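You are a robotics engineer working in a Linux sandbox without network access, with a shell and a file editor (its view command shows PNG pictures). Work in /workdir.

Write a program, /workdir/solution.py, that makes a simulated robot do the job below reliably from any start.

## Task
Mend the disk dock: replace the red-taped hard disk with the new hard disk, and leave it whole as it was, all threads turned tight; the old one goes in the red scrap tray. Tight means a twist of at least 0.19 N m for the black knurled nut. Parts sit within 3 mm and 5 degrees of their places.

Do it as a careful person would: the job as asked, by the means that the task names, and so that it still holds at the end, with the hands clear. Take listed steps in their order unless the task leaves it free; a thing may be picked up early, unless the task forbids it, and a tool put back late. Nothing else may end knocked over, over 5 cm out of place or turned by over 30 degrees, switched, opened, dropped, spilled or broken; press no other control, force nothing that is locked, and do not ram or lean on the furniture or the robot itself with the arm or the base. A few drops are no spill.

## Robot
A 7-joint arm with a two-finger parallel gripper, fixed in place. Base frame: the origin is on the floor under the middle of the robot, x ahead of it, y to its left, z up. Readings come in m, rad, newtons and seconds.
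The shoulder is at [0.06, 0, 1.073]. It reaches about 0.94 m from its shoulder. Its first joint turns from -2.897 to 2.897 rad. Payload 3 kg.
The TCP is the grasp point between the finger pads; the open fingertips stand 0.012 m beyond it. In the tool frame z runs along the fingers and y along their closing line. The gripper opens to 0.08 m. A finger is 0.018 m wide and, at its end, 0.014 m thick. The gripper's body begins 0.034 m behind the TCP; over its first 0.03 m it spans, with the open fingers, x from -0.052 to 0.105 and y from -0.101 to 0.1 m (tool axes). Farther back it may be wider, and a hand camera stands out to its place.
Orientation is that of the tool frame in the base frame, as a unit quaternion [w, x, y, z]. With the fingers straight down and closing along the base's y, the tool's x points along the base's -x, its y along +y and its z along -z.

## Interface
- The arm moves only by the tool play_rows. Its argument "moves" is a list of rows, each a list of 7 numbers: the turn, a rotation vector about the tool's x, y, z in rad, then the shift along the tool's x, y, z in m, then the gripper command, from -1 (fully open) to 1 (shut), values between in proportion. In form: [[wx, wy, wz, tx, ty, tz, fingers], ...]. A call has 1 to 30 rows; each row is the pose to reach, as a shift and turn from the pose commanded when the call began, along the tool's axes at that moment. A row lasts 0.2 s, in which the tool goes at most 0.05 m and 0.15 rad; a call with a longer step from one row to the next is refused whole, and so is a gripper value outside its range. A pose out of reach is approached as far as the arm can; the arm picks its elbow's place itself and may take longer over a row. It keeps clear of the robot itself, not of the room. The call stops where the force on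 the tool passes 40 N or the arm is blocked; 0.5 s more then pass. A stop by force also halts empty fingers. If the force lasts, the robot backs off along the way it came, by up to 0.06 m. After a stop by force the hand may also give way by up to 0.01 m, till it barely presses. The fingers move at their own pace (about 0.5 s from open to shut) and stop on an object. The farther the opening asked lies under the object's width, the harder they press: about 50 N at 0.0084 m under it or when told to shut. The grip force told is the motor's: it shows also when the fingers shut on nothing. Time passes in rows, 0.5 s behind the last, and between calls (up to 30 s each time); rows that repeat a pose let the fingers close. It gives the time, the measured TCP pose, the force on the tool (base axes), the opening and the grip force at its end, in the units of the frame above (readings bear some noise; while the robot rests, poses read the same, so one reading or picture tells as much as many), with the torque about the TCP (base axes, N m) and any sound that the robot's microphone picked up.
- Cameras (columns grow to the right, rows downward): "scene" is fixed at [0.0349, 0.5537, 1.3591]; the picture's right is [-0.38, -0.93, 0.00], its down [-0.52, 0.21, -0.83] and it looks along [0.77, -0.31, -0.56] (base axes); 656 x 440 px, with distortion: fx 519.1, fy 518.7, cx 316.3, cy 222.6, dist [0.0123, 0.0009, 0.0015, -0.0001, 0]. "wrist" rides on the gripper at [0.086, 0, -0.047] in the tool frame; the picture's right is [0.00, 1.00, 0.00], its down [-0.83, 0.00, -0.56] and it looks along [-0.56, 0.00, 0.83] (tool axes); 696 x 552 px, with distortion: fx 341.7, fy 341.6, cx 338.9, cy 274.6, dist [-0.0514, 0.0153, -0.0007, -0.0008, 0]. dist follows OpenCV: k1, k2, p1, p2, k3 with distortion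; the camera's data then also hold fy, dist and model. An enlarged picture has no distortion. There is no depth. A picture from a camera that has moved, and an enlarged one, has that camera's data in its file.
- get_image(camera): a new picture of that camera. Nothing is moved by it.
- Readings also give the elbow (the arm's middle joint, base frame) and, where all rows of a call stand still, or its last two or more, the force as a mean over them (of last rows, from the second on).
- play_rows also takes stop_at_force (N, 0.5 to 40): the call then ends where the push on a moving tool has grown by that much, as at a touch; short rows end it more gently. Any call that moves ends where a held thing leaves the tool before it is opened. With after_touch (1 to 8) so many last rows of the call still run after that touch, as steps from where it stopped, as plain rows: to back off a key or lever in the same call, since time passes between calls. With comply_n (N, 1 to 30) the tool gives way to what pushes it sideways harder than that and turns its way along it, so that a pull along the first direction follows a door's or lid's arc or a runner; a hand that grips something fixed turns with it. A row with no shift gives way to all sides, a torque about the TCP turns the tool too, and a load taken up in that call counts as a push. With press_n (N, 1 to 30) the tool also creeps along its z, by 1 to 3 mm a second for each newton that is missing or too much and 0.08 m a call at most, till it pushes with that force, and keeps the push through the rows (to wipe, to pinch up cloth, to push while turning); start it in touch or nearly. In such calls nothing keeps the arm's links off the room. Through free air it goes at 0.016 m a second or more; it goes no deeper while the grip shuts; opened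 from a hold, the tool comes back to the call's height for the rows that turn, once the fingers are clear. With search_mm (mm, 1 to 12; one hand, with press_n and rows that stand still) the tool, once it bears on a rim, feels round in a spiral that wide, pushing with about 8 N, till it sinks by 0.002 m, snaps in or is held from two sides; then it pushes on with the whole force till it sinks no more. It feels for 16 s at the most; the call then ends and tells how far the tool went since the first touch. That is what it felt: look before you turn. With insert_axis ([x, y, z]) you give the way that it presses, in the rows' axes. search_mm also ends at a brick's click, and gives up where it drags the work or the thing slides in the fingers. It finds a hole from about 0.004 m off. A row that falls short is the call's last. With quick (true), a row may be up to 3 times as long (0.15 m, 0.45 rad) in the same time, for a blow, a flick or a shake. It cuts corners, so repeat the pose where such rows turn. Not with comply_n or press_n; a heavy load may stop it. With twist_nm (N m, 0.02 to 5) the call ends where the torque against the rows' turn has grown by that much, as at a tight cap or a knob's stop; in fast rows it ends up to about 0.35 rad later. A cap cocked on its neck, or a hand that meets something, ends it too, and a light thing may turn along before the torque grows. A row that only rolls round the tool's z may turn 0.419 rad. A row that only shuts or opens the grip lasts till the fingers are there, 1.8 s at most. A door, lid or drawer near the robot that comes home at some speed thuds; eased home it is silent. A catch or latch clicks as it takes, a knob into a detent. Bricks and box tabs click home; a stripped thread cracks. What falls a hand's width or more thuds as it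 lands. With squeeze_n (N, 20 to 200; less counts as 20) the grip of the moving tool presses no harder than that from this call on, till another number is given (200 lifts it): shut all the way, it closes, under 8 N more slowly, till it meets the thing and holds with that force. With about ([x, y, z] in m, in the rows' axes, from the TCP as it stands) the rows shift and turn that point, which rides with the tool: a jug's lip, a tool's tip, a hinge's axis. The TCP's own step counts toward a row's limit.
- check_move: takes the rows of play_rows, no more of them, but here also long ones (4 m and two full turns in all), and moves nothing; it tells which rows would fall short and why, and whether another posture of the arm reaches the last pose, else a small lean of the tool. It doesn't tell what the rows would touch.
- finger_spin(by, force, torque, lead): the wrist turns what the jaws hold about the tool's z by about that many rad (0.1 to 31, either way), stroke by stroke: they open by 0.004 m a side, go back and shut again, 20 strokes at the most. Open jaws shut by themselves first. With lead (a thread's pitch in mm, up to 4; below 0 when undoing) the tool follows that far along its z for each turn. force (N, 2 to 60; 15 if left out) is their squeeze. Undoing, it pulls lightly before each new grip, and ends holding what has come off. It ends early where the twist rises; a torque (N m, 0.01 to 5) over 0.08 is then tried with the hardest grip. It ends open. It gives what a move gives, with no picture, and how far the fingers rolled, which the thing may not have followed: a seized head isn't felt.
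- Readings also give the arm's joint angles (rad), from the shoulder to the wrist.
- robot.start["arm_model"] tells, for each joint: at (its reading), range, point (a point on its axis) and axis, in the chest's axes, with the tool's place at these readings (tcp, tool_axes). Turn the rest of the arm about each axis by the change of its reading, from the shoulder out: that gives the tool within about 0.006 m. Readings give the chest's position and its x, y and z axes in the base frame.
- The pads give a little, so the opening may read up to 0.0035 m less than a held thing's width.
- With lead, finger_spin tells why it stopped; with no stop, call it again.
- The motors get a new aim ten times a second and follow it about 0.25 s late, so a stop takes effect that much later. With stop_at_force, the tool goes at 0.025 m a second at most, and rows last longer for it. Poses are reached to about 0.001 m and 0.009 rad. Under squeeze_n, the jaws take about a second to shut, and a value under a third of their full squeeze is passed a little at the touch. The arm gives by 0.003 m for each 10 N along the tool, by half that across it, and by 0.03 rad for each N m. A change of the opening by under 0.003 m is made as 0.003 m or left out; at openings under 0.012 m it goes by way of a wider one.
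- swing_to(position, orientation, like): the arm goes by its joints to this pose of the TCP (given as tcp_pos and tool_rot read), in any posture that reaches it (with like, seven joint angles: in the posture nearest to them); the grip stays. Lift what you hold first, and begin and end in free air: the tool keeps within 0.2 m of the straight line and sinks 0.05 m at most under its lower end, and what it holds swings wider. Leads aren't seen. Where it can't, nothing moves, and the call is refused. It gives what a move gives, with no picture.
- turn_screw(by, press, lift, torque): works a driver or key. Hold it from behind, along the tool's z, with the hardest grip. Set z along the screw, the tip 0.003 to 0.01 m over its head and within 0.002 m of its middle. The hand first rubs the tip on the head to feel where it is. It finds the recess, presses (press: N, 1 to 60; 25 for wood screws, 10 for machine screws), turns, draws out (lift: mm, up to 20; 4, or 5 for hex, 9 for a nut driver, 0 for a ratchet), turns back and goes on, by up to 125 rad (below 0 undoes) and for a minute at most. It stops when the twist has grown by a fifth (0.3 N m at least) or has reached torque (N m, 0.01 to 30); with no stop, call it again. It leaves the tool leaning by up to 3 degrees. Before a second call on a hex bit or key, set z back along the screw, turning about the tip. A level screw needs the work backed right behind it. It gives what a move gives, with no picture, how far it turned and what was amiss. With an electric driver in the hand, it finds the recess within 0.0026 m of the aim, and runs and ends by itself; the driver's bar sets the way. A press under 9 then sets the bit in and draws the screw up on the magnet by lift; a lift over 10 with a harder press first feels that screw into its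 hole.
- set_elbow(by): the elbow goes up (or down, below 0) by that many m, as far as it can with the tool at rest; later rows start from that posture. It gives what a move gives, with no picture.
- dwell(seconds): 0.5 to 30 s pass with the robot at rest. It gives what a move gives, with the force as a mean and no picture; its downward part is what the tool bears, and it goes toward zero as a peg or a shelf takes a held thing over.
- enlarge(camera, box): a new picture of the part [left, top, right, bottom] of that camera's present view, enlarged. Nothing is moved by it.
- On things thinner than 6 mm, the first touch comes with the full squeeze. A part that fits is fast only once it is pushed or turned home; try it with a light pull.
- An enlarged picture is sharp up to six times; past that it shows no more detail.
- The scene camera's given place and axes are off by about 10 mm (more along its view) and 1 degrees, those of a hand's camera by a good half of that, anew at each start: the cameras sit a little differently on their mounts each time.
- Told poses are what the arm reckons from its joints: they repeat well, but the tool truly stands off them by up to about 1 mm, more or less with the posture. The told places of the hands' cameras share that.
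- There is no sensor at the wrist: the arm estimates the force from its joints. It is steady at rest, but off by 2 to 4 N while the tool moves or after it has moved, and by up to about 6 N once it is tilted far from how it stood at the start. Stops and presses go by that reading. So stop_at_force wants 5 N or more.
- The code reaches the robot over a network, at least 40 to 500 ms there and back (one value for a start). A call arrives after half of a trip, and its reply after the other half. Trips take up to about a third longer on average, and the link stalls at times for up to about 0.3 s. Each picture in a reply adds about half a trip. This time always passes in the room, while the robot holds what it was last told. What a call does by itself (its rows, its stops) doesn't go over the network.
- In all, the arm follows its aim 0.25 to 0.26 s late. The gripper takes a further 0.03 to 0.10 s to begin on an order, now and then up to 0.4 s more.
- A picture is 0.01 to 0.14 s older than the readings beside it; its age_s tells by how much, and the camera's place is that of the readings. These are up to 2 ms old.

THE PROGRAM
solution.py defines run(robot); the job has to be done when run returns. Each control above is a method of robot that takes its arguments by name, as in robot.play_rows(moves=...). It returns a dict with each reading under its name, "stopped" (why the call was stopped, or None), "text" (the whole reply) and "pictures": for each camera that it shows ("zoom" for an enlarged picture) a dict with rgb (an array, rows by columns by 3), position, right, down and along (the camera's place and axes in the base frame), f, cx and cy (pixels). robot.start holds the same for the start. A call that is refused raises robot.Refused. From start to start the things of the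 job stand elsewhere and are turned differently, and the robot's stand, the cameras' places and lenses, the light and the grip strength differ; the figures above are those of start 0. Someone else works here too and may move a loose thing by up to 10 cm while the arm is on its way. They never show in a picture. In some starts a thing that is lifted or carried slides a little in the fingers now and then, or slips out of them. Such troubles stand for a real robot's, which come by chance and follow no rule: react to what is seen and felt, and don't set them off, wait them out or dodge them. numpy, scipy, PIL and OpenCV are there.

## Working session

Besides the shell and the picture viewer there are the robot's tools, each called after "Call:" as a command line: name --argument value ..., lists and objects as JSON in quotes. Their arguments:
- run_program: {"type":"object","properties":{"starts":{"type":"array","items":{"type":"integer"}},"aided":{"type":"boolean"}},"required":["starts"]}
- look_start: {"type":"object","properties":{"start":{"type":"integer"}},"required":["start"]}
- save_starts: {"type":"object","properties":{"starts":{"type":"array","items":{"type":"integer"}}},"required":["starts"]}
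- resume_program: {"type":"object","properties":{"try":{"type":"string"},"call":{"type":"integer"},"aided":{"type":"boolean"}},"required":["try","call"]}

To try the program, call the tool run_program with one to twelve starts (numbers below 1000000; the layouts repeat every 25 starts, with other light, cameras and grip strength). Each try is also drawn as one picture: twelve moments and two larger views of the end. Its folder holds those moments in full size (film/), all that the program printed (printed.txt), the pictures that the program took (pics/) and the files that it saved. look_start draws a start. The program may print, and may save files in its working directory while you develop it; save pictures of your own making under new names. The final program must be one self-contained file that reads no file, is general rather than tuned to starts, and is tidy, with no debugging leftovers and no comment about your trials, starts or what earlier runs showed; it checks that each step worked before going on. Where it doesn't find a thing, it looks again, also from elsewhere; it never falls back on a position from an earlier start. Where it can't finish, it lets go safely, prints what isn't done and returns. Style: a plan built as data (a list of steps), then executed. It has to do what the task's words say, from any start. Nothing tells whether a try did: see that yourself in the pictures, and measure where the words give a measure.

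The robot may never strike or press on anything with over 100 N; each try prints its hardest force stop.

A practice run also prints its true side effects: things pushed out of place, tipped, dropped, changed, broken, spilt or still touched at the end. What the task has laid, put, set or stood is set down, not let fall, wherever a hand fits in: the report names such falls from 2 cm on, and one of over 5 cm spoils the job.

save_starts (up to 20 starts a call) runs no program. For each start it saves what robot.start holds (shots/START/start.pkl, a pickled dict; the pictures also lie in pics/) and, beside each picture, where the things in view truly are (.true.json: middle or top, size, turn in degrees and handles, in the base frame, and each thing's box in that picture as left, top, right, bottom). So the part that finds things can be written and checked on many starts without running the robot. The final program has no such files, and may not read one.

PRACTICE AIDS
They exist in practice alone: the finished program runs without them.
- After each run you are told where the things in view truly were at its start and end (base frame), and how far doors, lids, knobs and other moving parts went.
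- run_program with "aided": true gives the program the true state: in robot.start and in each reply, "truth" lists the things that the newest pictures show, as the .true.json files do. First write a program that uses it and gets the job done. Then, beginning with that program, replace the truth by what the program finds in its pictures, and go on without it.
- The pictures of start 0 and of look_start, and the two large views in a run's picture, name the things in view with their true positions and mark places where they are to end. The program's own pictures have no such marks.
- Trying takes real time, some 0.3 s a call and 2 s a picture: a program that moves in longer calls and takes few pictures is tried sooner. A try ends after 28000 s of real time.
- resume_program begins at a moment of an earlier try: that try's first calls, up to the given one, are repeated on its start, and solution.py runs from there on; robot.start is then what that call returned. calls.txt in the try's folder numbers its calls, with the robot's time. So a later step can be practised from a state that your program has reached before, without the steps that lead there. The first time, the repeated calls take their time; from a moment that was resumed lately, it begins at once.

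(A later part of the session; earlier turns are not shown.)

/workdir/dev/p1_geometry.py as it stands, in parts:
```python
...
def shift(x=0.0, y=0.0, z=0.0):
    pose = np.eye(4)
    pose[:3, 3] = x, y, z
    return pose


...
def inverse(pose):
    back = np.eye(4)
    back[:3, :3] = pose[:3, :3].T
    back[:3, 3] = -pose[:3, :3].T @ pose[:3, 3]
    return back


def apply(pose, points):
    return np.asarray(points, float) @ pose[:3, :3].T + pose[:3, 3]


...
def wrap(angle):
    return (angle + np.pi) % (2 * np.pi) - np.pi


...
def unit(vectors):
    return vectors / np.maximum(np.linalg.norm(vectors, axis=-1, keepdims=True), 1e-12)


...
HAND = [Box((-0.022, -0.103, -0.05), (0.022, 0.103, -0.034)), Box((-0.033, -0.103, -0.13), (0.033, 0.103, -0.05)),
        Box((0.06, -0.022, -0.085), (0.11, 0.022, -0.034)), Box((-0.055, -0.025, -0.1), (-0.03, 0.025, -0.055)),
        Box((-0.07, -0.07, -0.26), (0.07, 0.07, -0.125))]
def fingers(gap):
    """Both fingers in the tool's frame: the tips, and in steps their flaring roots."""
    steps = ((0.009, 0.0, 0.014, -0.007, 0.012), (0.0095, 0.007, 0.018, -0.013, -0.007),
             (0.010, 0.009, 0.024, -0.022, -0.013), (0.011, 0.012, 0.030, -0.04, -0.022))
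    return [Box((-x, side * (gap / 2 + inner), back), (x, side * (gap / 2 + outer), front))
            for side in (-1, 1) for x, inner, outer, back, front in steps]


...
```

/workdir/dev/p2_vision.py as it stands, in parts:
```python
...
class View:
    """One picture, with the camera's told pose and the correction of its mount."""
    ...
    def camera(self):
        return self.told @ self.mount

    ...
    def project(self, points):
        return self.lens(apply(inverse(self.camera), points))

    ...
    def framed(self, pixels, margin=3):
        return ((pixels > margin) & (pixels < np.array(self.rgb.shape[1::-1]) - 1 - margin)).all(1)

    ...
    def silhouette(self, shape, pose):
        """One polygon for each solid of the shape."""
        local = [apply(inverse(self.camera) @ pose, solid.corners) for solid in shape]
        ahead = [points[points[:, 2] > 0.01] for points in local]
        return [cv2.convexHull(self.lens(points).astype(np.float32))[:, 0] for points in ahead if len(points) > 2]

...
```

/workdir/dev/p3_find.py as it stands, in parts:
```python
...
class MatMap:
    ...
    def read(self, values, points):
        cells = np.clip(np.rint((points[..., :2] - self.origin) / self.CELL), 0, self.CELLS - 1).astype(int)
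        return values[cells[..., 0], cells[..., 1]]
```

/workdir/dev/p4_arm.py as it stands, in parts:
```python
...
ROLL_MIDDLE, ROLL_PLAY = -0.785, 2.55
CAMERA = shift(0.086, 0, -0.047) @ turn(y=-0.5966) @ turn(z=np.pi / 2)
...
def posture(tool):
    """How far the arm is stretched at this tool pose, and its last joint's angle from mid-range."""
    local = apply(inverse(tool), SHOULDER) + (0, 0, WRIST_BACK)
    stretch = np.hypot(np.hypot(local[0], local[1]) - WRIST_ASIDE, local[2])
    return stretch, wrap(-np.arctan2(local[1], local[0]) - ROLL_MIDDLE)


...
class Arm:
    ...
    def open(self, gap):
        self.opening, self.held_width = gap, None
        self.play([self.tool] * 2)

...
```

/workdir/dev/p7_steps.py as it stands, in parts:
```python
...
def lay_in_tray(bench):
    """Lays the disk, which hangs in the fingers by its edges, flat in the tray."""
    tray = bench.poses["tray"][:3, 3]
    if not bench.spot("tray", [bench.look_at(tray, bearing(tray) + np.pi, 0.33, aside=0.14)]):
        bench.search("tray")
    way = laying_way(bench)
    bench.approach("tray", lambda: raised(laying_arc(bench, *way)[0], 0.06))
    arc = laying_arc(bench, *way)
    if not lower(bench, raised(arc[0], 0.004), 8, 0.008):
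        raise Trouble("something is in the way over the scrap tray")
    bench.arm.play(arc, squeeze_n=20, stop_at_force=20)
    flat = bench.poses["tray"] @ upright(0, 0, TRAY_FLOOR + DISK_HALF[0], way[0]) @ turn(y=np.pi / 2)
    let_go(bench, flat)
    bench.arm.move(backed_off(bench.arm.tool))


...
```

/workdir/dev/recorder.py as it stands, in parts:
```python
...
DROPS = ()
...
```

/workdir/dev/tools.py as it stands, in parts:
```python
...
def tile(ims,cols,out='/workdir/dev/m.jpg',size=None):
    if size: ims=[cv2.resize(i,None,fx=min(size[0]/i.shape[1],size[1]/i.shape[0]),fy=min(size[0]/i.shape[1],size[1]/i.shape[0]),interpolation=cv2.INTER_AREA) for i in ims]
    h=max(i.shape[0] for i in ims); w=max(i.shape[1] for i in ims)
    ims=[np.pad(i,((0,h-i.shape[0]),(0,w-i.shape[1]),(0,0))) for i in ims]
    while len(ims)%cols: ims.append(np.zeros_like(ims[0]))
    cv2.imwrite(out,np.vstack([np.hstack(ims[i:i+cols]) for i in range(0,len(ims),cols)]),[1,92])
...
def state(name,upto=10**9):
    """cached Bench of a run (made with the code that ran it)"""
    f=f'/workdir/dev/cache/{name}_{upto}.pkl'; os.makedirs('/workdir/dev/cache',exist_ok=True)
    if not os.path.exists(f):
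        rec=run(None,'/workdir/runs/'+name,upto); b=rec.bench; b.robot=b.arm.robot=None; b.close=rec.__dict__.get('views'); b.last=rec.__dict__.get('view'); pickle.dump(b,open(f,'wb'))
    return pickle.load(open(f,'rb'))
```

Call:
run_program --starts '[0,4,9,13,15,23,7,16]' --aided true

```text
start 0: the program ran to its end; ended at 1097 s after 441 calls; force stops 0; side effects: disks failed was dropped, not set down; disks bar was dropped, not set down; disks disk1 was dropped, not set down; picture: runs/024_start0/film.png
truly, at the start (base frame, m): disk dock middle [0.737, 0.29, 0.807], turned -98.0 degrees; blue hold-down bar middle [0.737, 0.29, 0.861], turned -98.0 degrees; hard disk middle [0.746, 0.356, 0.804], turned -98.0 degrees; hard disk middle [0.804, 0.087, 0.796], turned -75.0 degrees; hard disk middle [0.734, 0.263, 0.804], turned -98.0 degrees; hard disk middle [0.728, 0.225, 0.804], turned -98.0 degrees; black knurled nut middle [0.737, 0.29, 0.876], turned -98.0 degrees; red-taped hard disk middle [0.741, 0.318, 0.804], turned -98.0 degrees; red scrap tray top [0.575, 0.452, 0.744], turned -45.0 degrees
truly, at the end (base frame, m): disk dock middle [0.737, 0.291, 0.807], turned -98.0 degrees; blue hold-down bar middle [0.737, 0.29, 0.861], turned -98.0 degrees; hard disk middle [0.746, 0.356, 0.804], turned -98.0 degrees; hard disk middle [0.741, 0.318, 0.804], turned -98.0 degrees; hard disk middle [0.733, 0.263, 0.804], turned -98.0 degrees; hard disk middle [0.728, 0.225, 0.804], turned -98.0 degrees; black knurled nut middle [0.737, 0.291, 0.876], turned 3.0 degrees; red-taped hard disk middle [0.577, 0.449, 0.779], turned 45.0 degrees; red scrap tray top [0.575, 0.452, 0.744], turned -45.0 degrees; red scrap tray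 middle [0.575, 0.452, 0.755], turned -45.0 degrees; leaflet middle [0.971, 0.52, 0.873], turned -62.0 degrees
Trying to unscrew the nut and set it aside: it slipped out of the fingers.
Trying to lift off the bar and set it aside: it slipped out of the fingers.
Trying to lay the red-taped disk in the scrap tray: it slipped out of the fingers.
Trying to push the new disk home in the free slot: it slipped out of the fingers.
Trying to screw the nut on tight: it slipped out of the fingers.
Done: the dock is mended and the old disk is in the scrap tray.

start 4: the program ran to its end; ended at 432 s after 83 calls; force stops 0; side effects: none; picture: runs/024_start4/film.png
truly, at the start (base frame, m): disk dock middle [0.61, 0.444, 0.807], turned -95.0 degrees; blue hold-down bar middle [0.61, 0.444, 0.861], turned -95.0 degrees; hard disk middle [0.616, 0.509, 0.804], turned -95.0 degrees; hard disk middle [0.735, 0.324, 0.796], turned -56.0 degrees; hard disk middle [0.608, 0.416, 0.804], turned -95.0 degrees; hard disk middle [0.605, 0.378, 0.804], turned -95.0 degrees; black knurled nut middle [0.61, 0.444, 0.876], turned -95.0 degrees; red-taped hard disk middle [0.613, 0.471, 0.804], turned -95.0 degrees; red scrap tray top [0.398, 0.558, 0.744], turned -45.0 degrees
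truly, at the end (base frame, m): disk dock middle [0.61, 0.444, 0.807], turned -95.0 degrees; blue hold-down bar middle [0.611, 0.443, 0.861], turned -94.0 degrees; hard disk middle [0.616, 0.509, 0.804], turned -95.0 degrees; hard disk middle [0.735, 0.324, 0.796], turned -56.0 degrees; hard disk middle [0.608, 0.416, 0.804], turned -95.0 degrees; hard disk middle [0.605, 0.378, 0.804], turned -95.0 degrees; black knurled nut middle [0.61, 0.312, 0.749], turned -97.0 degrees; red-taped hard disk middle [0.613, 0.471, 0.804], turned -95.0 degrees; red scrap tray top [0.398, 0.558, 0.744], turned -45.0 degrees; red scrap tray middle [0.398, 0.558, 0.755], turned -45.0 degrees; leaflet middle [0.811, 0.608, 0.873], turned -47.0 degrees
Trying to unscrew the nut and set it aside: it slipped out of the fingers.
Trying to unscrew the nut and set it aside: the nut lies where the hand cannot take it.
Trying to unscrew the nut and set it aside: the nut lies where the hand cannot take it.
Trying to unscrew the nut and set it aside: the nut lies where the hand cannot take it.
Trying to unscrew the nut and set it aside: the nut lies where the hand cannot take it.
Not done: unscrew the nut and set it aside; lift off the bar and set it aside; lay the red-taped disk in the scrap tray; push the new disk home in the free slot; put the bar back on its pins; screw the nut on tight; take the hand away and look the work over.

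start 9: the program ran to its end; ended at 1006 s after 445 calls; force stops 0; side effects: disks bar was dropped, not set down; disks disk1 was dropped, not set down; disks failed was dropped, not set down; picture: runs/024_start9/film.png
truly, at the start (base frame, m): disk dock middle [0.615, 0.353, 0.807], turned -55.0 degrees; blue hold-down bar middle [0.615, 0.353, 0.861], turned -55.0 degrees; hard disk middle [0.577, 0.407, 0.804], turned -55.0 degrees; hard disk middle [0.85, 0.319, 0.796], turned -71.0 degrees; hard disk middle [0.631, 0.33, 0.804], turned -55.0 degrees; hard disk middle [0.653, 0.299, 0.804], turned -55.0 degrees; black knurled nut middle [0.615, 0.353, 0.876], turned -55.0 degrees; red-taped hard disk middle [0.599, 0.376, 0.804], turned -55.0 degrees; red scrap tray top [0.469, 0.558, 0.744], turned -45.0 degrees
truly, at the end (base frame, m): disk dock middle [0.615, 0.353, 0.807], turned -55.0 degrees; blue hold-down bar middle [0.615, 0.353, 0.861], turned -55.0 degrees; hard disk middle [0.577, 0.407, 0.804], turned -55.0 degrees; hard disk middle [0.599, 0.376, 0.804], turned -55.0 degrees; hard disk middle [0.631, 0.33, 0.804], turned -55.0 degrees; hard disk middle [0.653, 0.299, 0.804], turned -55.0 degrees; black knurled nut middle [0.615, 0.353, 0.876], turned 38.0 degrees; red-taped hard disk middle [0.469, 0.56, 0.751], turned 48.0 degrees; red scrap tray top [0.467, 0.559, 0.744], turned -45.0 degrees; red scrap tray middle [0.467, 0.559, 0.755], turned -45.0 degrees; leaflet middle [0.783, 0.669, 0.873], turned -62.0 degrees; white keycap middle [0.273, 0.669, 0.746], turned -45.0 degrees
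Trying to lift off the bar and set it aside: it slipped out of the fingers.
Trying to lay the red-taped disk in the scrap tray: it slipped out of the fingers.
Trying to push the new disk home in the free slot: it slipped out of the fingers.
Trying to put the bar back on its pins: it slipped out of the fingers.
Trying to screw the nut on tight: it slipped out of the fingers.
Done: the dock is mended and the old disk is in the scrap tray.

start 13: the program ran to its end; ended at 1056 s after 404 calls; force stops 0; side effects: none; picture: runs/024_start13/film.png
truly, at the start (base frame, m): disk dock middle [0.331, 0.674, 0.807], turned -26.0 degrees; blue hold-down bar middle [0.331, 0.674, 0.861], turned -26.0 degrees; hard disk middle [0.271, 0.703, 0.804], turned -26.0 degrees; hard disk middle [0.532, 0.576, 0.796], turned -1.0 degrees; hard disk middle [0.356, 0.662, 0.804], turned -26.0 degrees; hard disk middle [0.39, 0.646, 0.804], turned -26.0 degrees; black knurled nut middle [0.331, 0.674, 0.876], turned -26.0 degrees; red-taped hard disk middle [0.306, 0.687, 0.804], turned -26.0 degrees; red scrap tray top [0.087, 0.676, 0.744], turned 0.0 degrees
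truly, at the end (base frame, m): disk dock middle [0.331, 0.674, 0.807], turned -26.0 degrees; blue hold-down bar middle [0.331, 0.674, 0.861], turned -26.0 degrees; hard disk middle [0.271, 0.703, 0.804], turned -26.0 degrees; hard disk middle [0.306, 0.687, 0.804], turned -26.0 degrees; hard disk middle [0.356, 0.662, 0.804], turned -26.0 degrees; hard disk middle [0.39, 0.646, 0.804], turned -26.0 degrees; black knurled nut middle [0.331, 0.674, 0.876], turned 53.0 degrees; red-taped hard disk middle [0.087, 0.677, 0.751], turned 30.0 degrees; red scrap tray top [0.087, 0.676, 0.744], turned 0.0 degrees; red scrap tray middle [0.087, 0.676, 0.755], turned 0.0 degrees; leaflet middle [0.29, 0.997, 0.873], turned 2.0 degrees; orange keycap middle [-0.13, 0.671, 0.746], turned 0.0 degrees; white keycap middle [-0.13, 0.616, 0.746], turned 0.0 degrees
Trying to unscrew the nut and set it aside: it slipped out of the fingers.
Trying to lift off the bar and set it aside: it slipped out of the fingers.
Trying to lay the red-taped disk in the scrap tray: it slipped out of the fingers.
Trying to push the new disk home in the free slot: it slipped out of the fingers.
Trying to put the bar back on its pins: it slipped out of the fingers.
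Trying to screw the nut on tight: it slipped out of the fingers.
Done: the dock is mended and the old disk is in the scrap tray.

start 15: the program ran to its end; ended at 528 s after 202 calls; force stops 0; side effects: none; picture: runs/024_start15/film.png
truly, at the start (base frame, m): disk dock middle [0.261, 0.671, 0.807], turned 31.0 degrees; blue hold-down bar middle [0.261, 0.671, 0.861], turned 31.0 degrees; hard disk middle [0.205, 0.637, 0.804], turned 31.0 degrees; hard disk middle [0.454, 0.707, 0.796], turned 19.0 degrees; hard disk middle [0.286, 0.685, 0.804], turned 31.0 degrees; hard disk middle [0.318, 0.704, 0.804], turned 31.0 degrees; black knurled nut middle [0.261, 0.671, 0.876], turned 31.0 degrees; red-taped hard disk middle [0.237, 0.657, 0.804], turned 31.0 degrees; red scrap tray top [0.037, 0.726, 0.744], turned 0.0 degrees; disk holder middle [0.454, 0.707, 0.756], turned 19.0 degrees
truly, at the end (base frame, m): disk dock middle [0.261, 0.671, 0.807], turned 31.0 degrees; blue hold-down bar middle [0.261, 0.671, 0.861], turned 31.0 degrees; hard disk middle [0.205, 0.637, 0.804], turned 31.0 degrees; hard disk middle [0.454, 0.707, 0.796], turned 19.0 degrees; hard disk middle [0.286, 0.685, 0.804], turned 31.0 degrees; hard disk middle [0.318, 0.704, 0.804], turned 31.0 degrees; black knurled nut middle [0.013, 0.591, 0.752], turned -149.0 degrees; red-taped hard disk middle [0.237, 0.657, 0.804], turned 31.0 degrees; red scrap tray top [0.037, 0.726, 0.744], turned 0.0 degrees; red scrap tray middle [0.037, 0.726, 0.755], turned 0.0 degrees; white keycap middle [-0.18, 0.666, 0.746], turned 0.0 degrees; orange keycap middle [-0.18, 0.721, 0.746], turned 0.0 degrees; red keycap middle [-0.23, 0.666, 0.746], turned 0.0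 degrees; black volume knob middle [-0.2, 0.816, 0.748], turned 0.0 degrees
Trying to unscrew the nut and set it aside: it slipped out of the fingers.
Trying to unscrew the nut and set it aside: something is in the fingers' way to the nut.
Trying to unscrew the nut and set it aside: something is in the fingers' way to the nut.
Trying to unscrew the nut and set it aside: something is in the fingers' way to the nut.
Trying to unscrew the nut and set it aside: something is in the fingers' way to the nut.
Not done: unscrew the nut and set it aside; lift off the bar and set it aside; lay the red-taped disk in the scrap tray; push the new disk home in the free slot; put the bar back on its pins; screw the nut on tight; take the hand away and look the work over.

start 23: the program ran to its end; ended at 1290 s after 509 calls; force stops 0; side effects: none; picture: runs/024_start23/film.png
truly, at the start (base frame, m): disk dock middle [0.446, 0.654, 0.807], turned -17.0 degrees; blue hold-down bar middle [0.446, 0.654, 0.861], turned -17.0 degrees; hard disk middle [0.383, 0.673, 0.804], turned -17.0 degrees; hard disk middle [0.522, 0.466, 0.796], turned -30.0 degrees; hard disk middle [0.473, 0.646, 0.804], turned -17.0 degrees; hard disk middle [0.509, 0.635, 0.804], turned -17.0 degrees; black knurled nut middle [0.446, 0.654, 0.876], turned -17.0 degrees; red-taped hard disk middle [0.419, 0.662, 0.804], turned -17.0 degrees; red scrap tray top [0.296, 0.533, 0.744], turned 61.0 degrees; disk holder middle [0.522, 0.466, 0.756], turned -30.0 degrees; red scrap tray middle [0.296, 0.533, 0.755], turned 61.0 degrees
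truly, at the end (base frame, m): disk dock middle [0.446, 0.654, 0.807], turned -17.0 degrees; blue hold-down bar middle [0.446, 0.654, 0.861], turned -17.0 degrees; hard disk middle [0.383, 0.673, 0.804], turned -17.0 degrees; hard disk middle [0.419, 0.662, 0.804], turned -17.0 degrees; hard disk middle [0.473, 0.646, 0.804], turned -17.0 degrees; hard disk middle [0.51, 0.635, 0.804], turned -17.0 degrees; black knurled nut middle [0.446, 0.654, 0.876], turned 104.0 degrees; red-taped hard disk middle [0.296, 0.532, 0.779], turned 61.0 degrees; red scrap tray top [0.296, 0.533, 0.744], turned 61.0 degrees; red scrap tray middle [0.296, 0.533, 0.755], turned 61.0 degrees; leaflet middle [0.565, 0.897, 0.873], turned -50.0 degrees; orange keycap middle [0.064, 0.885, 0.746], turned -45.0 degrees; white keycap middle [0.025, 0.846, 0.746], turned -45.0 degrees; disk holder middle [0.522, 0.465, 0.756], turned -30.0 degrees
Trying to unscrew the nut and set it aside: it slipped out of the fingers.
Trying to lift off the bar and set it aside: it slipped out of the fingers.
Trying to lay the red-taped disk in the scrap tray: it slipped out of the fingers.
Trying to lay the red-taped disk in the scrap tray: the old disk is no longer where it was.
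Trying to push the new disk home in the free slot: it slipped out of the fingers.
Trying to put the bar back on its pins: it slipped out of the fingers.
Trying to screw the nut on tight: it slipped out of the fingers.
Done: the dock is mended and the old disk is in the scrap tray.

start 7: the program ran to its end; ended at 625 s after 284 calls; force stops 0; side effects: none; picture: runs/024_start7/film.png
truly, at the start (base frame, m): disk dock middle [0.19, 0.77, 0.807], turned -20.0 degrees; blue hold-down bar middle [0.19, 0.77, 0.861], turned -20.0 degrees; hard disk middle [0.128, 0.793, 0.804], turned -20.0 degrees; hard disk middle [0.368, 0.821, 0.796], turned 6.0 degrees; hard disk middle [0.216, 0.76, 0.804], turned -20.0 degrees; hard disk middle [0.252, 0.747, 0.804], turned -20.0 degrees; black knurled nut middle [0.19, 0.77, 0.876], turned -20.0 degrees; red-taped hard disk middle [0.164, 0.78, 0.804], turned -20.0 degrees; red scrap tray top [-0.013, 0.726, 0.744], turned 0.0 degrees
truly, at the end (base frame, m): disk dock middle [0.19, 0.77, 0.807], turned -20.0 degrees; blue hold-down bar middle [0.381, 0.632, 0.746], turned -167.0 degrees; hard disk middle [0.128, 0.793, 0.804], turned -20.0 degrees; hard disk middle [0.408, 0.804, 0.77], turned -175.0 degrees; hard disk middle [0.216, 0.76, 0.804], turned -20.0 degrees; hard disk middle [0.252, 0.748, 0.804], turned -20.0 degrees; black knurled nut middle [0.139, 0.64, 0.749], turned -92.0 degrees; red-taped hard disk middle [-0.013, 0.729, 0.751], turned 93.0 degrees; red scrap tray top [-0.013, 0.726, 0.744], turned 0.0 degrees; red scrap tray middle [-0.013, 0.726, 0.755], turned 0.0 degrees; leaflet middle [0.166, 1.065, 0.873], turned -15.0 degrees; black volume knob middle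 [-0.25, 0.816, 0.748], turned 0.0 degrees
Trying to unscrew the nut and set it aside: it slipped out of the fingers.
Trying to lift off the bar and set it aside: it slipped out of the fingers.
Trying to lay the red-taped disk in the scrap tray: it slipped out of the fingers.
Trying to push the new disk home in the free slot: it slipped out of the fingers.
Trying to push the new disk home in the free slot: the new disk lies where the hand cannot take it.
Trying to push the new disk home in the free slot: the new disk lies where the hand cannot take it.
Trying to push the new disk home in the free slot: the new disk lies where the hand cannot take it.
Trying to push the new disk home in the free slot: the new disk lies where the hand cannot take it.
Not done: push the new disk home in the free slot; put the bar back on its pins; screw the nut on tight; take the hand away and look the work over.

start 16: the program ran to its end; ended at 473 s after 162 calls; force stops 0; side effects: none; picture: runs/024_start16/film.png
truly, at the start (base frame, m): disk dock middle [0.556, 0.364, 0.807], turned -67.0 degrees; blue hold-down bar middle [0.556, 0.364, 0.861], turned -67.0 degrees; hard disk middle [0.53, 0.424, 0.804], turned -67.0 degrees; hard disk middle [0.592, 0.181, 0.796], turned -101.0 degrees; hard disk middle [0.567, 0.338, 0.804], turned -67.0 degrees; hard disk middle [0.582, 0.303, 0.804], turned -67.0 degrees; black knurled nut middle [0.556, 0.364, 0.876], turned -67.0 degrees; red-taped hard disk middle [0.545, 0.389, 0.804], turned -67.0 degrees; red scrap tray top [0.576, 0.563, 0.744], turned -90.0 degrees; disk holder middle [0.592, 0.181, 0.756], turned -101.0 degrees
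truly, at the end (base frame, m): disk dock middle [0.556, 0.364, 0.807], turned -67.0 degrees; blue hold-down bar middle [0.556, 0.364, 0.861], turned -67.0 degrees; hard disk middle [0.53, 0.424, 0.804], turned -67.0 degrees; hard disk middle [0.593, 0.183, 0.796], turned -104.0 degrees; hard disk middle [0.567, 0.338, 0.804], turned -67.0 degrees; hard disk middle [0.582, 0.303, 0.804], turned -67.0 degrees; black knurled nut middle [0.5, 0.203, 0.749], turned -178.0 degrees; red-taped hard disk middle [0.545, 0.389, 0.804], turned -67.0 degrees; red scrap tray top [0.576, 0.563, 0.744], turned -90.0 degrees; disk holder middle [0.592, 0.183, 0.756], turned -103.0 degrees; leaflet middle [0.814, 0.425, 0.873], turned -97.0 degrees; white tray middle [0.606, -0.131, 0.758], turned -90.0 degrees; red scrap tray middle [0.576, 0.563, 0.755], turned -90.0 degrees
Trying to unscrew the nut and set it aside: it slipped out of the fingers.
Trying to unscrew the nut and set it aside: the hand has no room at the nut.
Trying to unscrew the nut and set it aside: it slipped out of the fingers.
Trying to unscrew the nut and set it aside: the arm does not reach where it should.
Trying to unscrew the nut and set it aside: the arm does not reach where it should.
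Not done: unscrew the nut and set it aside; lift off the bar and set it aside; lay the red-taped disk in the scrap tray; push the new disk home in the free slot; put the bar back on its pins; screw the nut on tight; take the hand away and look the work over.
```

```bash
cd /workdir
f(){ grep -v '^[0-9]* get_image' runs/$1/log.txt | sed 's/play_r {moves: /p/; s/stop_at_force/sf/' | cut -c1-150; }
f 024_start15 | sed -n '/INJECTED/,$p' | grep -vE 'spot (dock|tray|holder)' | head -34 | tail -26; echo; f 024_start16 | sed -n '/INJECTED/,$p' | grep -E -B7 '##|STOP' | grep -vE 'spot (dock|tray|holder)' | head -60
```

```text
50 p13} t 256.2 [0.1094, 0.6541, 1.0637] F [-1.3, -1.5, 0.2] g 0.0801 q7 1.019   
52 p9} t 261.1 [0.3187, 0.6263, 0.9166] F [-0.8, -0.2, 0.1] g 0.0801 q7 1.141   
54 p13} t 264.6 [0.3612, 0.5948, 0.9182] F [1.0, -1.7, 0.6] g 0.0801 q7 -0.428   
56 p13} t 268.3 [0.3935, 0.639, 0.9168] F [0.8, -1.3, 1.1] g 0.0801 q7 -1.946   
   FOUND nut loose [0.88, 0.7, 0.48] [0.3546 0.6328 0.7529] y-171.5 t90.0 [1.   0.09 0.  ]
58 p2} t 299.9 [0.3933, 0.639, 0.9165] F [0.9, -1.6, 1.0] g 0.0429 q7 -1.946   
59 p12} t 303.0 [0.3572, 0.6324, 0.9202] F [1.0, -0.3, 1.9] g 0.0429 q7 -0.888   
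   spot nut True [1.0] [0.3546 0.6327 0.7529] y5.1 t90.0
61 p5} t 305.0 [0.3559, 0.632, 0.7866] F [0.1, -1.4, 0.4] g 0.0429 q7 -0.883   
   spot nut True [0.65, 0.65] [0.3541 0.6337 0.7529] y5.2 t90.0
63 p2} t 306.4 [0.3555, 0.6337, 0.7872] F [-0.1, -1.2, 0.7] g 0.0429 q7 -0.881   
   spot nut True [0.77] [0.3542 0.6335 0.7529] y5.7 t90.0
65 p2} t 307.8 [0.3564, 0.632, 0.7875] F [-0.3, -1.1, 1.5] g 0.0429 q7 -0.887   
   spot nut True [0.79] [0.3540 0.6334 0.7529] y5.8 t90.0
67 p2} t 309.2 [0.3563, 0.6334, 0.7873] F [0.1, -1.2, 2.1] g 0.0429 q7 -0.901   
   spot nut True [0.66, 0.66] [0.3539 0.6336 0.7529] y5.8 t90.0
69 p2} t 310.6 [0.3563, 0.6333, 0.7863] F [0.3, -1.8, 1.9] g 0.0429 q7 -0.883   
   spot nut True [0.73, 0.59] [0.3540 0.6336 0.7529] y5.8 t90.0
71 p6, sf: 8} t 312.8 [0.3557, 0.633, 0.7574] F [0.1, -1.6, 1.5] g 0.0429 q7 -0.885   
72 p3, squeeze_n: 200} t 314.3 [0.3559, 0.6328, 0.7582] F [0.7, -1.4, 3.6] g 0.0177 q7 -0.883   
73 p7, sf: 15} t 316.3 [0.3561, 0.6326, 0.7868] F [1.1, -1.0, -0.3] g 0.0177 q7 -0.883   
74 p5} t 318.0 [0.3553, 0.6325, 0.9231] F [0.4, -1.5, -1.0] g 0.0177 q7 -0.899   
      TRUE black knurled nut [0.353, 0.636, 0.917] -55.0 88
   hold nut 2 0.62 0.8 [-1.6  0.1  5.6] [ 0.001 -1.     0.001]
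76 p15} t 324.2 [0.0098, 0.5903, 0.9233] F [0.7, -1.5, 1.0] g 0.0177 q7 1.548   
77 p26, sf: 8} t 330.3 [0.0096, 0.5893, 0.7874] F [0.8, -2.1, 1.1] g 0.0177 q7 1.766   

   INJECTED DROP nut
102 p5} t 352.1 [0.5002, 0.2056, 0.887] F [1.7, 1.9, 1.3] g 0.0 q7 -1.269   
## Trying to unscrew the nut and set it aside: it slipped out of the fingers.
--
   spot nut True [0.87] [0.4996 0.2053 0.7474] y49.4 t180.0
127 p3} t 406.7 [0.4987, 0.2033, 0.971] F [2.8, 2.2, -2.2] g 0.04 q7 -1.81   
128 p21} t 411.9 [0.4993, 0.2033, 0.9702] F [2.1, 1.6, -1.6] g 0.04 q7 0.532   
129 p21} t 415.7 [0.5005, 0.2023, 0.9707] F [2.6, 3.1, -2.1] g 0.04 q7 2.079   
130 p13} t 416.8 [0.5012, 0.2002, 0.9707] F [2.4, 1.9, -2.1] g 0.04 q7 2.072   
131 p13} t 418.0 [0.5015, 0.1992, 0.9707] F [2.3, 1.6, -1.2] g 0.04 q7 2.066   
132 p13} t 419.2 [0.5013, 0.1973, 0.9708] F [2.2, 2.4, -1.5] g 0.04 q7 2.072   
## Trying to unscrew the nut and set it aside: the arm does not reach where it should.
--
153 set_el {by: 0.15} t 462.0 [0.5002, 0.2043, 0.8709] F [3.6, 2.1, -0.7] g 0.04 q7 2.053   
154 p4} t 463.2 [0.5005, 0.2032, 0.8665] F [1.8, 1.9, -1.2] g 0.04 q7 2.04   
155 set_el {by: 0.15} t 464.5 [0.5003, 0.2034, 0.8666] F [1.8, 2.0, -1.2] g 0.04 q7 2.04   
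156 p4} t 465.7 [0.4992, 0.2035, 0.8635] F [2.7, 2.1, -0.5] g 0.04 q7 2.035   
157 set_el {by: 0.15} t 467.0 [0.4991, 0.2035, 0.8635] F [2.7, 2.3, -0.5] g 0.04 q7 2.035   
158 p4} t 468.1 [0.4992, 0.2035, 0.8593] F [3.6, 2.7, -2.1] g 0.04 q7 2.025   
159 set_el {by: 0.15} t 469.5 [0.4992, 0.2034, 0.8594] F [3.4, 3.1, -2.3] g 0.04 q7 2.065   
## Trying to unscrew the nut and set it aside: the arm does not reach where it should.
160 p2} t 470.9 [0.4991, 0.2035, 0.8593] F [3.4, 3.1, -2.3] g 0.0459 q7 2.063   
161 p3} t 472.5 [0.4988, 0.2032, 0.9187] F [3.3, 1.5, -2.4] g 0.0459 q7 1.984   
## Not done: unscrew the nut and set it aside; lift off the bar and set it aside; lay the red-taped disk in the scrap tray; push the new disk home in 
```

```bash
cd /workdir; cat > dev/lf <<'E'
#!/bin/bash
# lf run from to [width]
awk -v a=$2 -v b=$3 '/^[0-9]+ /{n=$1} n>=a && n<=b' /workdir/runs/$1/log.txt | grep -v '^[0-9]* get_image' | grep -vE 'spot (dock|tray|holder) True' | sed 's/play_r {moves: /p/; s/stop_at_force/sf/; s/ t [0-9.]* / /' | cut -c1-${4:-140}
E
chmod +x dev/lf; dev/lf 024_start15 78 108; echo; dev/lf 024_start16 40 126 | grep -E 'FOUND|##|TRUE|hold|sf|set_el'; cat > /tmp/j.py <<'E'
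import pickle,sys,numpy as np
exec(open('/workdir/dev/tools.py').read())
log=pickle.load(open(f'/workdir/runs/{sys.argv[1]}/rec.pkl','rb'))
for i in map(int,sys.argv[2:]):
    r=log[i][2]; w,x,y,z=r['tool_rot']; t=shift(*r['tcp_pos']); t[:3,:3]=Rotation.from_quat([x,y,z,w]).as_matrix()
    pr(i,r['joint angles'],'model q7',round(posture(t)[1]+ROLL_MIDDLE,2),round(posture(t)[0],3),'z',t[:3,2],'x',t[:3,0])
E
python3 /tmp/j.py 024_start16 127 128 129 132 154
```

```text
      TRUE black knurled nut [0.013, 0.591, 0.782] -147.0 88
   hold nut 4 0.65 0.84 [-0.8  0.1  5. ] [ 0.001 -1.     0.001]
79 p6, sf: 6} [0.0104, 0.5892, 0.7613] F [-0.2, -1.3, 0.4] g 0.0177 q7 1.801   
80 p6, sf: 6} [0.0111, 0.5896, 0.7585] F [0.1, -1.8, 1.6] g 0.0177 q7 1.81 STOP 6:   
81 p2} [0.0113, 0.5897, 0.7584] F [0.2, -1.5, 1.2] g 0.0296 q7 1.81   
82 p3} [0.0116, 0.5892, 0.7988] F [-0.2, -0.7, 1.5] g 0.0296 q7 1.751   
83 p5} [0.0113, 0.5894, 0.9189] F [-0.7, -0.9, 0.9] g 0.0296 q7 1.562   
84 p2} [0.0113, 0.5894, 0.9187] F [-0.5, -0.9, 1.1] g 0.0801 q7 1.562   
85 p21} [0.2986, 0.6928, 1.0447] F [0.1, -1.9, 0.7] g 0.0801 q7 -1.655   
86 p4} [0.3406, 0.7068, 1.0649] F [-0.4, -0.9, 0.4] g 0.0801 q7 -2.112   
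      TRUE black knurled nut [0.013, 0.591, 0.752] -149.0 90
88 p16} [0.3606, 0.555, 1.0648] F [-0.5, -0.8, 0.7] g 0.0801 q7 -0.618   
90 p13} [0.1098, 0.6547, 1.0645] F [0.9, -0.9, 0.5] g 0.0801 q7 1.021   
92 p8} [-0.0163, 0.5684, 0.9178] F [0.0, -0.3, 1.3] g 0.0801 q7 1.197   
94 p13} [0.0366, 0.5624, 0.9175] F [-0.2, -1.3, 0.8] g 0.0801 q7 -0.438   
96 p13} [0.0417, 0.616, 0.9176] F [-0.9, -1.7, 0.0] g 0.0801 q7 -1.89   
   FOUND nut loose [0.49, 0.43, 0.6] [0.0126 0.5920 0.7529] y-68.9 t90.0 [-0.53  0.85 -0.  ]
98 p2} [0.0417, 0.616, 0.9176] F [-0.8, -1.5, 0.0] g 0.04 q7 -1.888   
99 p2} [0.0419, 0.6158, 0.9252] F [-0.2, -1.4, 0.1] g 0.04 q7 -1.895   
100 p19} [0.0089, 0.6002, 0.9294] F [-1.1, -1.5, 0.6] g 0.04 q7 -0.187   
101 p2} [0.009, 0.5988, 0.9205] F [-2.0, -0.2, -0.1] g 0.04 q7 -0.18   
   spot nut True [0.8] [0.0128 0.5925 0.7529] y-58.3 t90.0
103 p5} [0.0093, 0.5989, 0.7906] F [0.1, -0.5, -0.6] g 0.04 q7 -0.133   
   spot nut True [1.0] [0.0123 0.5925 0.7529] y-58.7 t90.0
105 p2} [0.0084, 0.5995, 0.7916] F [-0.3, 0.3, -0.8] g 0.04 q7 -0.134   
   spot nut True [1.0] [0.0121 0.5926 0.7529] y-58.7 t90.0
107 p2} [0.0103, 0.5998, 0.7907] F [-0.5, 0.2, -0.6] g 0.04 q7 -0.131   
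   spot nut True [0.83] [0.0124 0.5926 0.7529] y-58.6 t90.0

      TRUE black knurled nut [0.556, 0.364, 0.878] 163.0 0
      TRUE black knurled nut [0.556, 0.364, 0.881] -15.0 0
      TRUE black knurled nut [0.555, 0.364, 0.886] -15.0 1
## Trying to unscrew the nut and set it aside: it slipped out of the fingers.
      TRUE black knurled nut [0.5, 0.203, 0.749] -177.0 180
   FOUND nut loose [0.3, 0.19, 0.45] [0.4984 0.2044 0.7474] y21.9 t180.0 [ 0.  0. -1.]
## Trying to unscrew the nut and set it aside: the hand has no room at the nut.
99 p7, sf: 8} [0.5007, 0.2052, 0.7563] F [0.4, -0.7, 1.2] g 0.04 q7 -1.257   
101 p7, sf: 15} [0.4999, 0.2055, 0.7861] F [1.8, 1.3, 1.0] g 0.0233 q7 -1.23   
## Trying to unscrew the nut and set it aside: it slipped out of the fingers.
      TRUE hard disk [0.593, 0.183, 0.796] -104.0 0
      TRUE black knurled nut [0.5, 0.203, 0.749] -178.0 180
      TRUE disk holder [0.592, 0.183, 0.756] -103.0 0
   FOUND nut loose [0.28, 0.3, 0.42] [0.4984 0.2042 0.7474] y13.0 t180.0 [-0. -0. -1.]
127 [-1.419, 1.093, 1.571, 2.651, -2.332, 0.581, -1.81] model q7 -3.42 0.27 z [ 0.6713  0.4198 -0.6109] x [0.5186 0.3227 0.7917]
128 [-1.449, 1.421, 1.508, 2.665, -2.22, 0.686, 0.532] model q7 -0.89 0.272 z [ 0.6038  0.5025 -0.6188] x [-0.2285 -0.6346 -0.7383]
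129 [-1.496, 1.724, 1.466, 2.679, -2.154, 0.834, 2.079] model q7 0.82 0.275 z [ 0.5545  0.5622 -0.6136] x [-0.7249  0.6885 -0.0242]
132 [-1.508, 1.726, 1.468, 2.676, -2.108, 0.827, 2.072] model q7 0.83 0.276 z [ 0.537   0.5727 -0.6194] x [-0.7222  0.6915  0.0133]
154 [-0.944, 0.902, 1.11, 2.752, -0.077, -0.571, 2.04] model q7 1.96 0.304 z [ 0.4635  0.642  -0.6108] x [0.3626 0.4916 0.7918]
```

```bash
cd /workdir; dev/lf 024_start15 109 114; python3 /tmp/j.py 024_start15 110 ; cat > /tmp/c.py <<'E'
exec(open('/workdir/dev/tools.py').read())
o=[]
for f in glob.glob('/workdir/runs/02[1-4]*/rec.pkl'):
  for n,k,r in pickle.load(open(f,'rb'))[14:]:
    if 'tool_rot' in r:
        w,x,y,z=r['tool_rot']; t=shift(*r['tcp_pos']); t[:3,:3]=Rotation.from_quat([x,y,z,w]).as_matrix(); s,q=posture(t)
        o.append((s,abs(wrap(q+ROLL_MIDDLE-r['joint angles'][6])),np.arccos(-t[2,2]),'022' in f))
o=np.array(o)
for a in np.arange(0.25,0.72,0.04):
    m=(o[:,0]>=a)&(o[:,0]<a+0.04)
    if m.any(): pr(round(a,2),m.sum(),int(o[m,3].sum()),np.percentile(o[m,1],[50,95,100]).round(2),o[m,2].max().round(2))
E
python3 /tmp/c.py; cat > /tmp/d.py <<'E'
exec(open('/workdir/dev/tools.py').read())
from multiprocessing import Pool
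def one(a): state(*a)
A=[('024_start7',236),('024_start15',109),('024_start4',58),('024_start16',100)]
L=open('/workdir/runs/024_start7/log.txt').read().split('\n'); A[0]=('024_start7',[int(L[i-1].split()[0]) if L[i-1][0]!=' ' else int(L[i-5].split()[0]) for i,l in enumerate(L) if 'FOUND new' in l][0]); pr(A)
with Pool(2) as p: p.map(one,A,1)
B=[state(*a) for a in A]
tile([np.clip(v.rgb[:,:,::-1]*1.3,0,255).astype(np.uint8) for v in (B[0].close[0],B[1].last[0],B[2].earlier_views[1],B[3].last[0])],4,size=(450,360))
E
python3 /tmp/d.py
```

```text
109 p2} [0.0085, 0.5993, 0.7908] F [-0.8, 0.4, -0.6] g 0.04 q7 -0.122   
   spot nut True [0.95] [0.0124 0.5924 0.7529] y-58.6 t90.0
111 p6, sf: 8} [0.0093, 0.6, 0.7657] F [-0.4, -0.8, 1.7] g 0.04 q7 -0.126 STOP 6:   
112 p1, sf: 8} [0.0093, 0.6, 0.7654] F [-0.8, -0.6, 1.4] g 0.04 q7 -0.122 STOP 1:   
## Trying to unscrew the nut and set it aside: something is in the fingers' way to the nut.
113 p2} [0.0088, 0.5996, 0.7659] F [-0.1, 0.7, 1.9] g 0.046 q7 -0.124   
114 p6} [0.0087, 0.6002, 0.9204] F [-1.3, 0.0, -0.2] g 0.046 q7 -0.183   
0.25 23 0 [1.61 2.65 2.65] 0.92
0.29 13 0 [0.09 0.42 0.5 ] 0.92
0.33 42 20 [0.3  2.08 2.16] 0.97
0.37 29 10 [0.22 2.09 2.11] 0.97
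0.41 140 47 [0.2  2.02 2.1 ] nan
0.45 492 99 [0.23 0.65 2.16] nan
0.49 517 237 [0.27 0.61 1.85] nan
0.53 517 173 [0.22 0.64 1.84] nan
0.57 885 432 [0.2  0.43 0.64] nan
0.61 1317 406 [0.15 0.38 0.64] nan
0.65 1078 376 [0.17 0.35 0.59] nan
0.69 413 121 [0.16 0.24 0.36] nan
[('024_start7', 253), ('024_start15', 109), ('024_start4', 58), ('024_start16', 100)]Traceback (most recent call last):
  File "/tmp/j.py", line 5, in <module>
    r=log[i][2]; w,x,y,z=r['tool_rot']; t=shift(*r['tcp_pos']); t[:3,:3]=Rotation.from_quat([x,y,z,w]).as_matrix()
                         ~^^^^^^^^^^^^
KeyError: 'tool_rot'
/tmp/c.py:7: RuntimeWarning: invalid value encountered in arccos
  o.append((s,abs(wrap(q+ROLL_MIDDLE-r['joint angles'][6])),np.arccos(-t[2,2]),'022' in f))
```

View /workdir/dev/m.jpg

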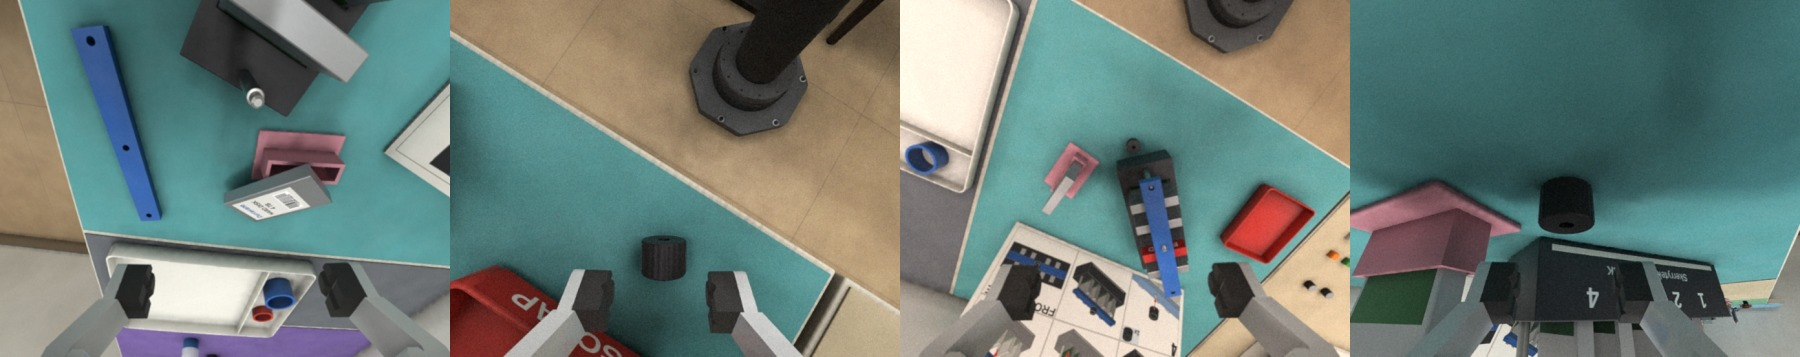

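```bash
cd /workdir; python3 /tmp/j.py 024_start15 109 111 ; cat > /tmp/c.py <<'E'
exec(open('/workdir/dev/tools.py').read())
for f in sorted(glob.glob('/workdir/runs/02[1-4]*/rec.pkl')):
  o=[];low=[]
  for i,(n,k,r) in enumerate(pickle.load(open(f,'rb'))):
    if 'tool_rot' in r and i>14:
        w,x,y,z=r['tool_rot']; t=shift(*r['tcp_pos']); t[:3,:3]=Rotation.from_quat([x,y,z,w]).as_matrix(); s,q=posture(t)
        e=abs(wrap(q+ROLL_MIDDLE-r['joint angles'][6]))
        if e>0.7 or s<0.36: o.append((i,round(float(s),2),round(float(e),1)))
        h=[apply(t,b.corners)[:,2].min()-0.74 for b in HAND]
        if min(h)<0.008: low.append((i,int(np.argmin(h)),round(float(min(h)),4),bool(r['stopped'])))
  if o or low: pr(f[14:-8],o[:3],len(o),'LOW',low[:5])
E
python3 /tmp/c.py
```

```text
109 [1.442, 0.981, 0.405, 1.342, -0.527, 1.555, -0.122] model q7 -0.41 0.648 z [ 0.3146 -0.5229 -0.7922] x [ 0.4042 -0.6813  0.6102]
111 [1.447, 1.025, 0.394, 1.328, -0.543, 1.518, -0.126] model q7 -0.41 0.65 z [ 0.3158 -0.5141 -0.7975] x [ 0.4152 -0.6809  0.6033]
021_start10 [(284, 0.36, 0.2), (286, 0.36, 0.2)] 2 LOW []
022_start1 [(109, 0.41, 1.8), (110, 0.43, 2.0), (112, 0.45, 2.1)] 8 LOW []
022_start14 [(110, 0.53, 0.9), (111, 0.54, 1.2), (113, 0.55, 1.4)] 8 LOW []
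022_start16 [(52, 0.35, 0.1), (53, 0.36, 0.4), (57, 0.35, 0.3)] 14 LOW []
022_start18 [(107, 0.54, 0.7), (108, 0.54, 0.9), (109, 0.55, 1.0)] 9 LOW []
022_start2 [(106, 0.45, 1.8), (107, 0.47, 2.0), (109, 0.49, 2.1)] 8 LOW []
022_start22 [(107, 0.42, 1.7), (108, 0.44, 2.0), (110, 0.46, 2.0)] 8 LOW []
022_start24 [(136, 0.51, 0.8), (137, 0.51, 1.1), (138, 0.52, 1.3)] 9 LOW []
023_start4 [(147, 0.44, 1.1), (149, 0.45, 1.0), (150, 0.45, 1.0)] 16 LOW [(149, 2, -0.0008, False), (150, 2, -0.0018, False)]
024_start0 [(363, 0.36, 2.1), (364, 0.41, 2.0), (366, 0.43, 2.0)] 8 LOW []
024_start16 [(66, 0.28, 2.6), (67, 0.28, 2.6), (69, 0.28, 1.9)] 47 LOW [(99, 2, 0.0053, False), (100, 2, 0.0053, False)]
024_start7 [(209, 0.5, 1.4), (210, 0.52, 1.7), (212, 0.54, 1.8)] 8 LOW []
```

```bash
cd /workdir; cat > /tmp/c.py <<'E'
exec(open('/workdir/dev/tools.py').read())
ims=[];C=[]
for n in range(25):
    s=pickle.load(open(f'/workdir/shots/{n}/start.pkl','rb')); v=View(s['pictures']['scene']); w=View(s['pictures']['wrist']); t=w.told@inverse(CAMERA)
    e=apply(inverse(t),v.camera[:3,3]); px=v.project(apply(t,np.vstack([b.corners for b in HAND[:4]+fingers(.08)])))
    if v.framed(px,-5).all(): C.append((abs(unit(e)[1])/np.linalg.norm(e),n,v,t,px,e))
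for _,n,v,t,px,e in sorted(C,key=lambda c:-c[0])[:4]:
    pr(n,e); k=4; im=cv2.resize(v.rgb[:,:,::-1],None,fx=k,fy=k,interpolation=cv2.INTER_CUBIC)
    for p in v.silhouette(HAND[:4]+fingers(.08)[::4],t): cv2.polylines(im,[np.rint((p+.5)*k).astype(np.int32)],True,(0,0,255),1)
    a=np.maximum(px.min(0)-20,0).astype(int)*k; b=(px.max(0)+20).astype(int)*k; ims.append(im[a[1]:b[1],a[0]:b[0]])
tile(ims,4,size=(450,500))
E
python3 /tmp/c.py
```

```text
23 [-0.1245 -0.4054 -0.3884]
4 [ 0.4252  0.4393 -0.275 ]
10 [-0.1019 -0.8178 -0.5137]
20 [-0.6245 -0.2432 -0.5158]
```

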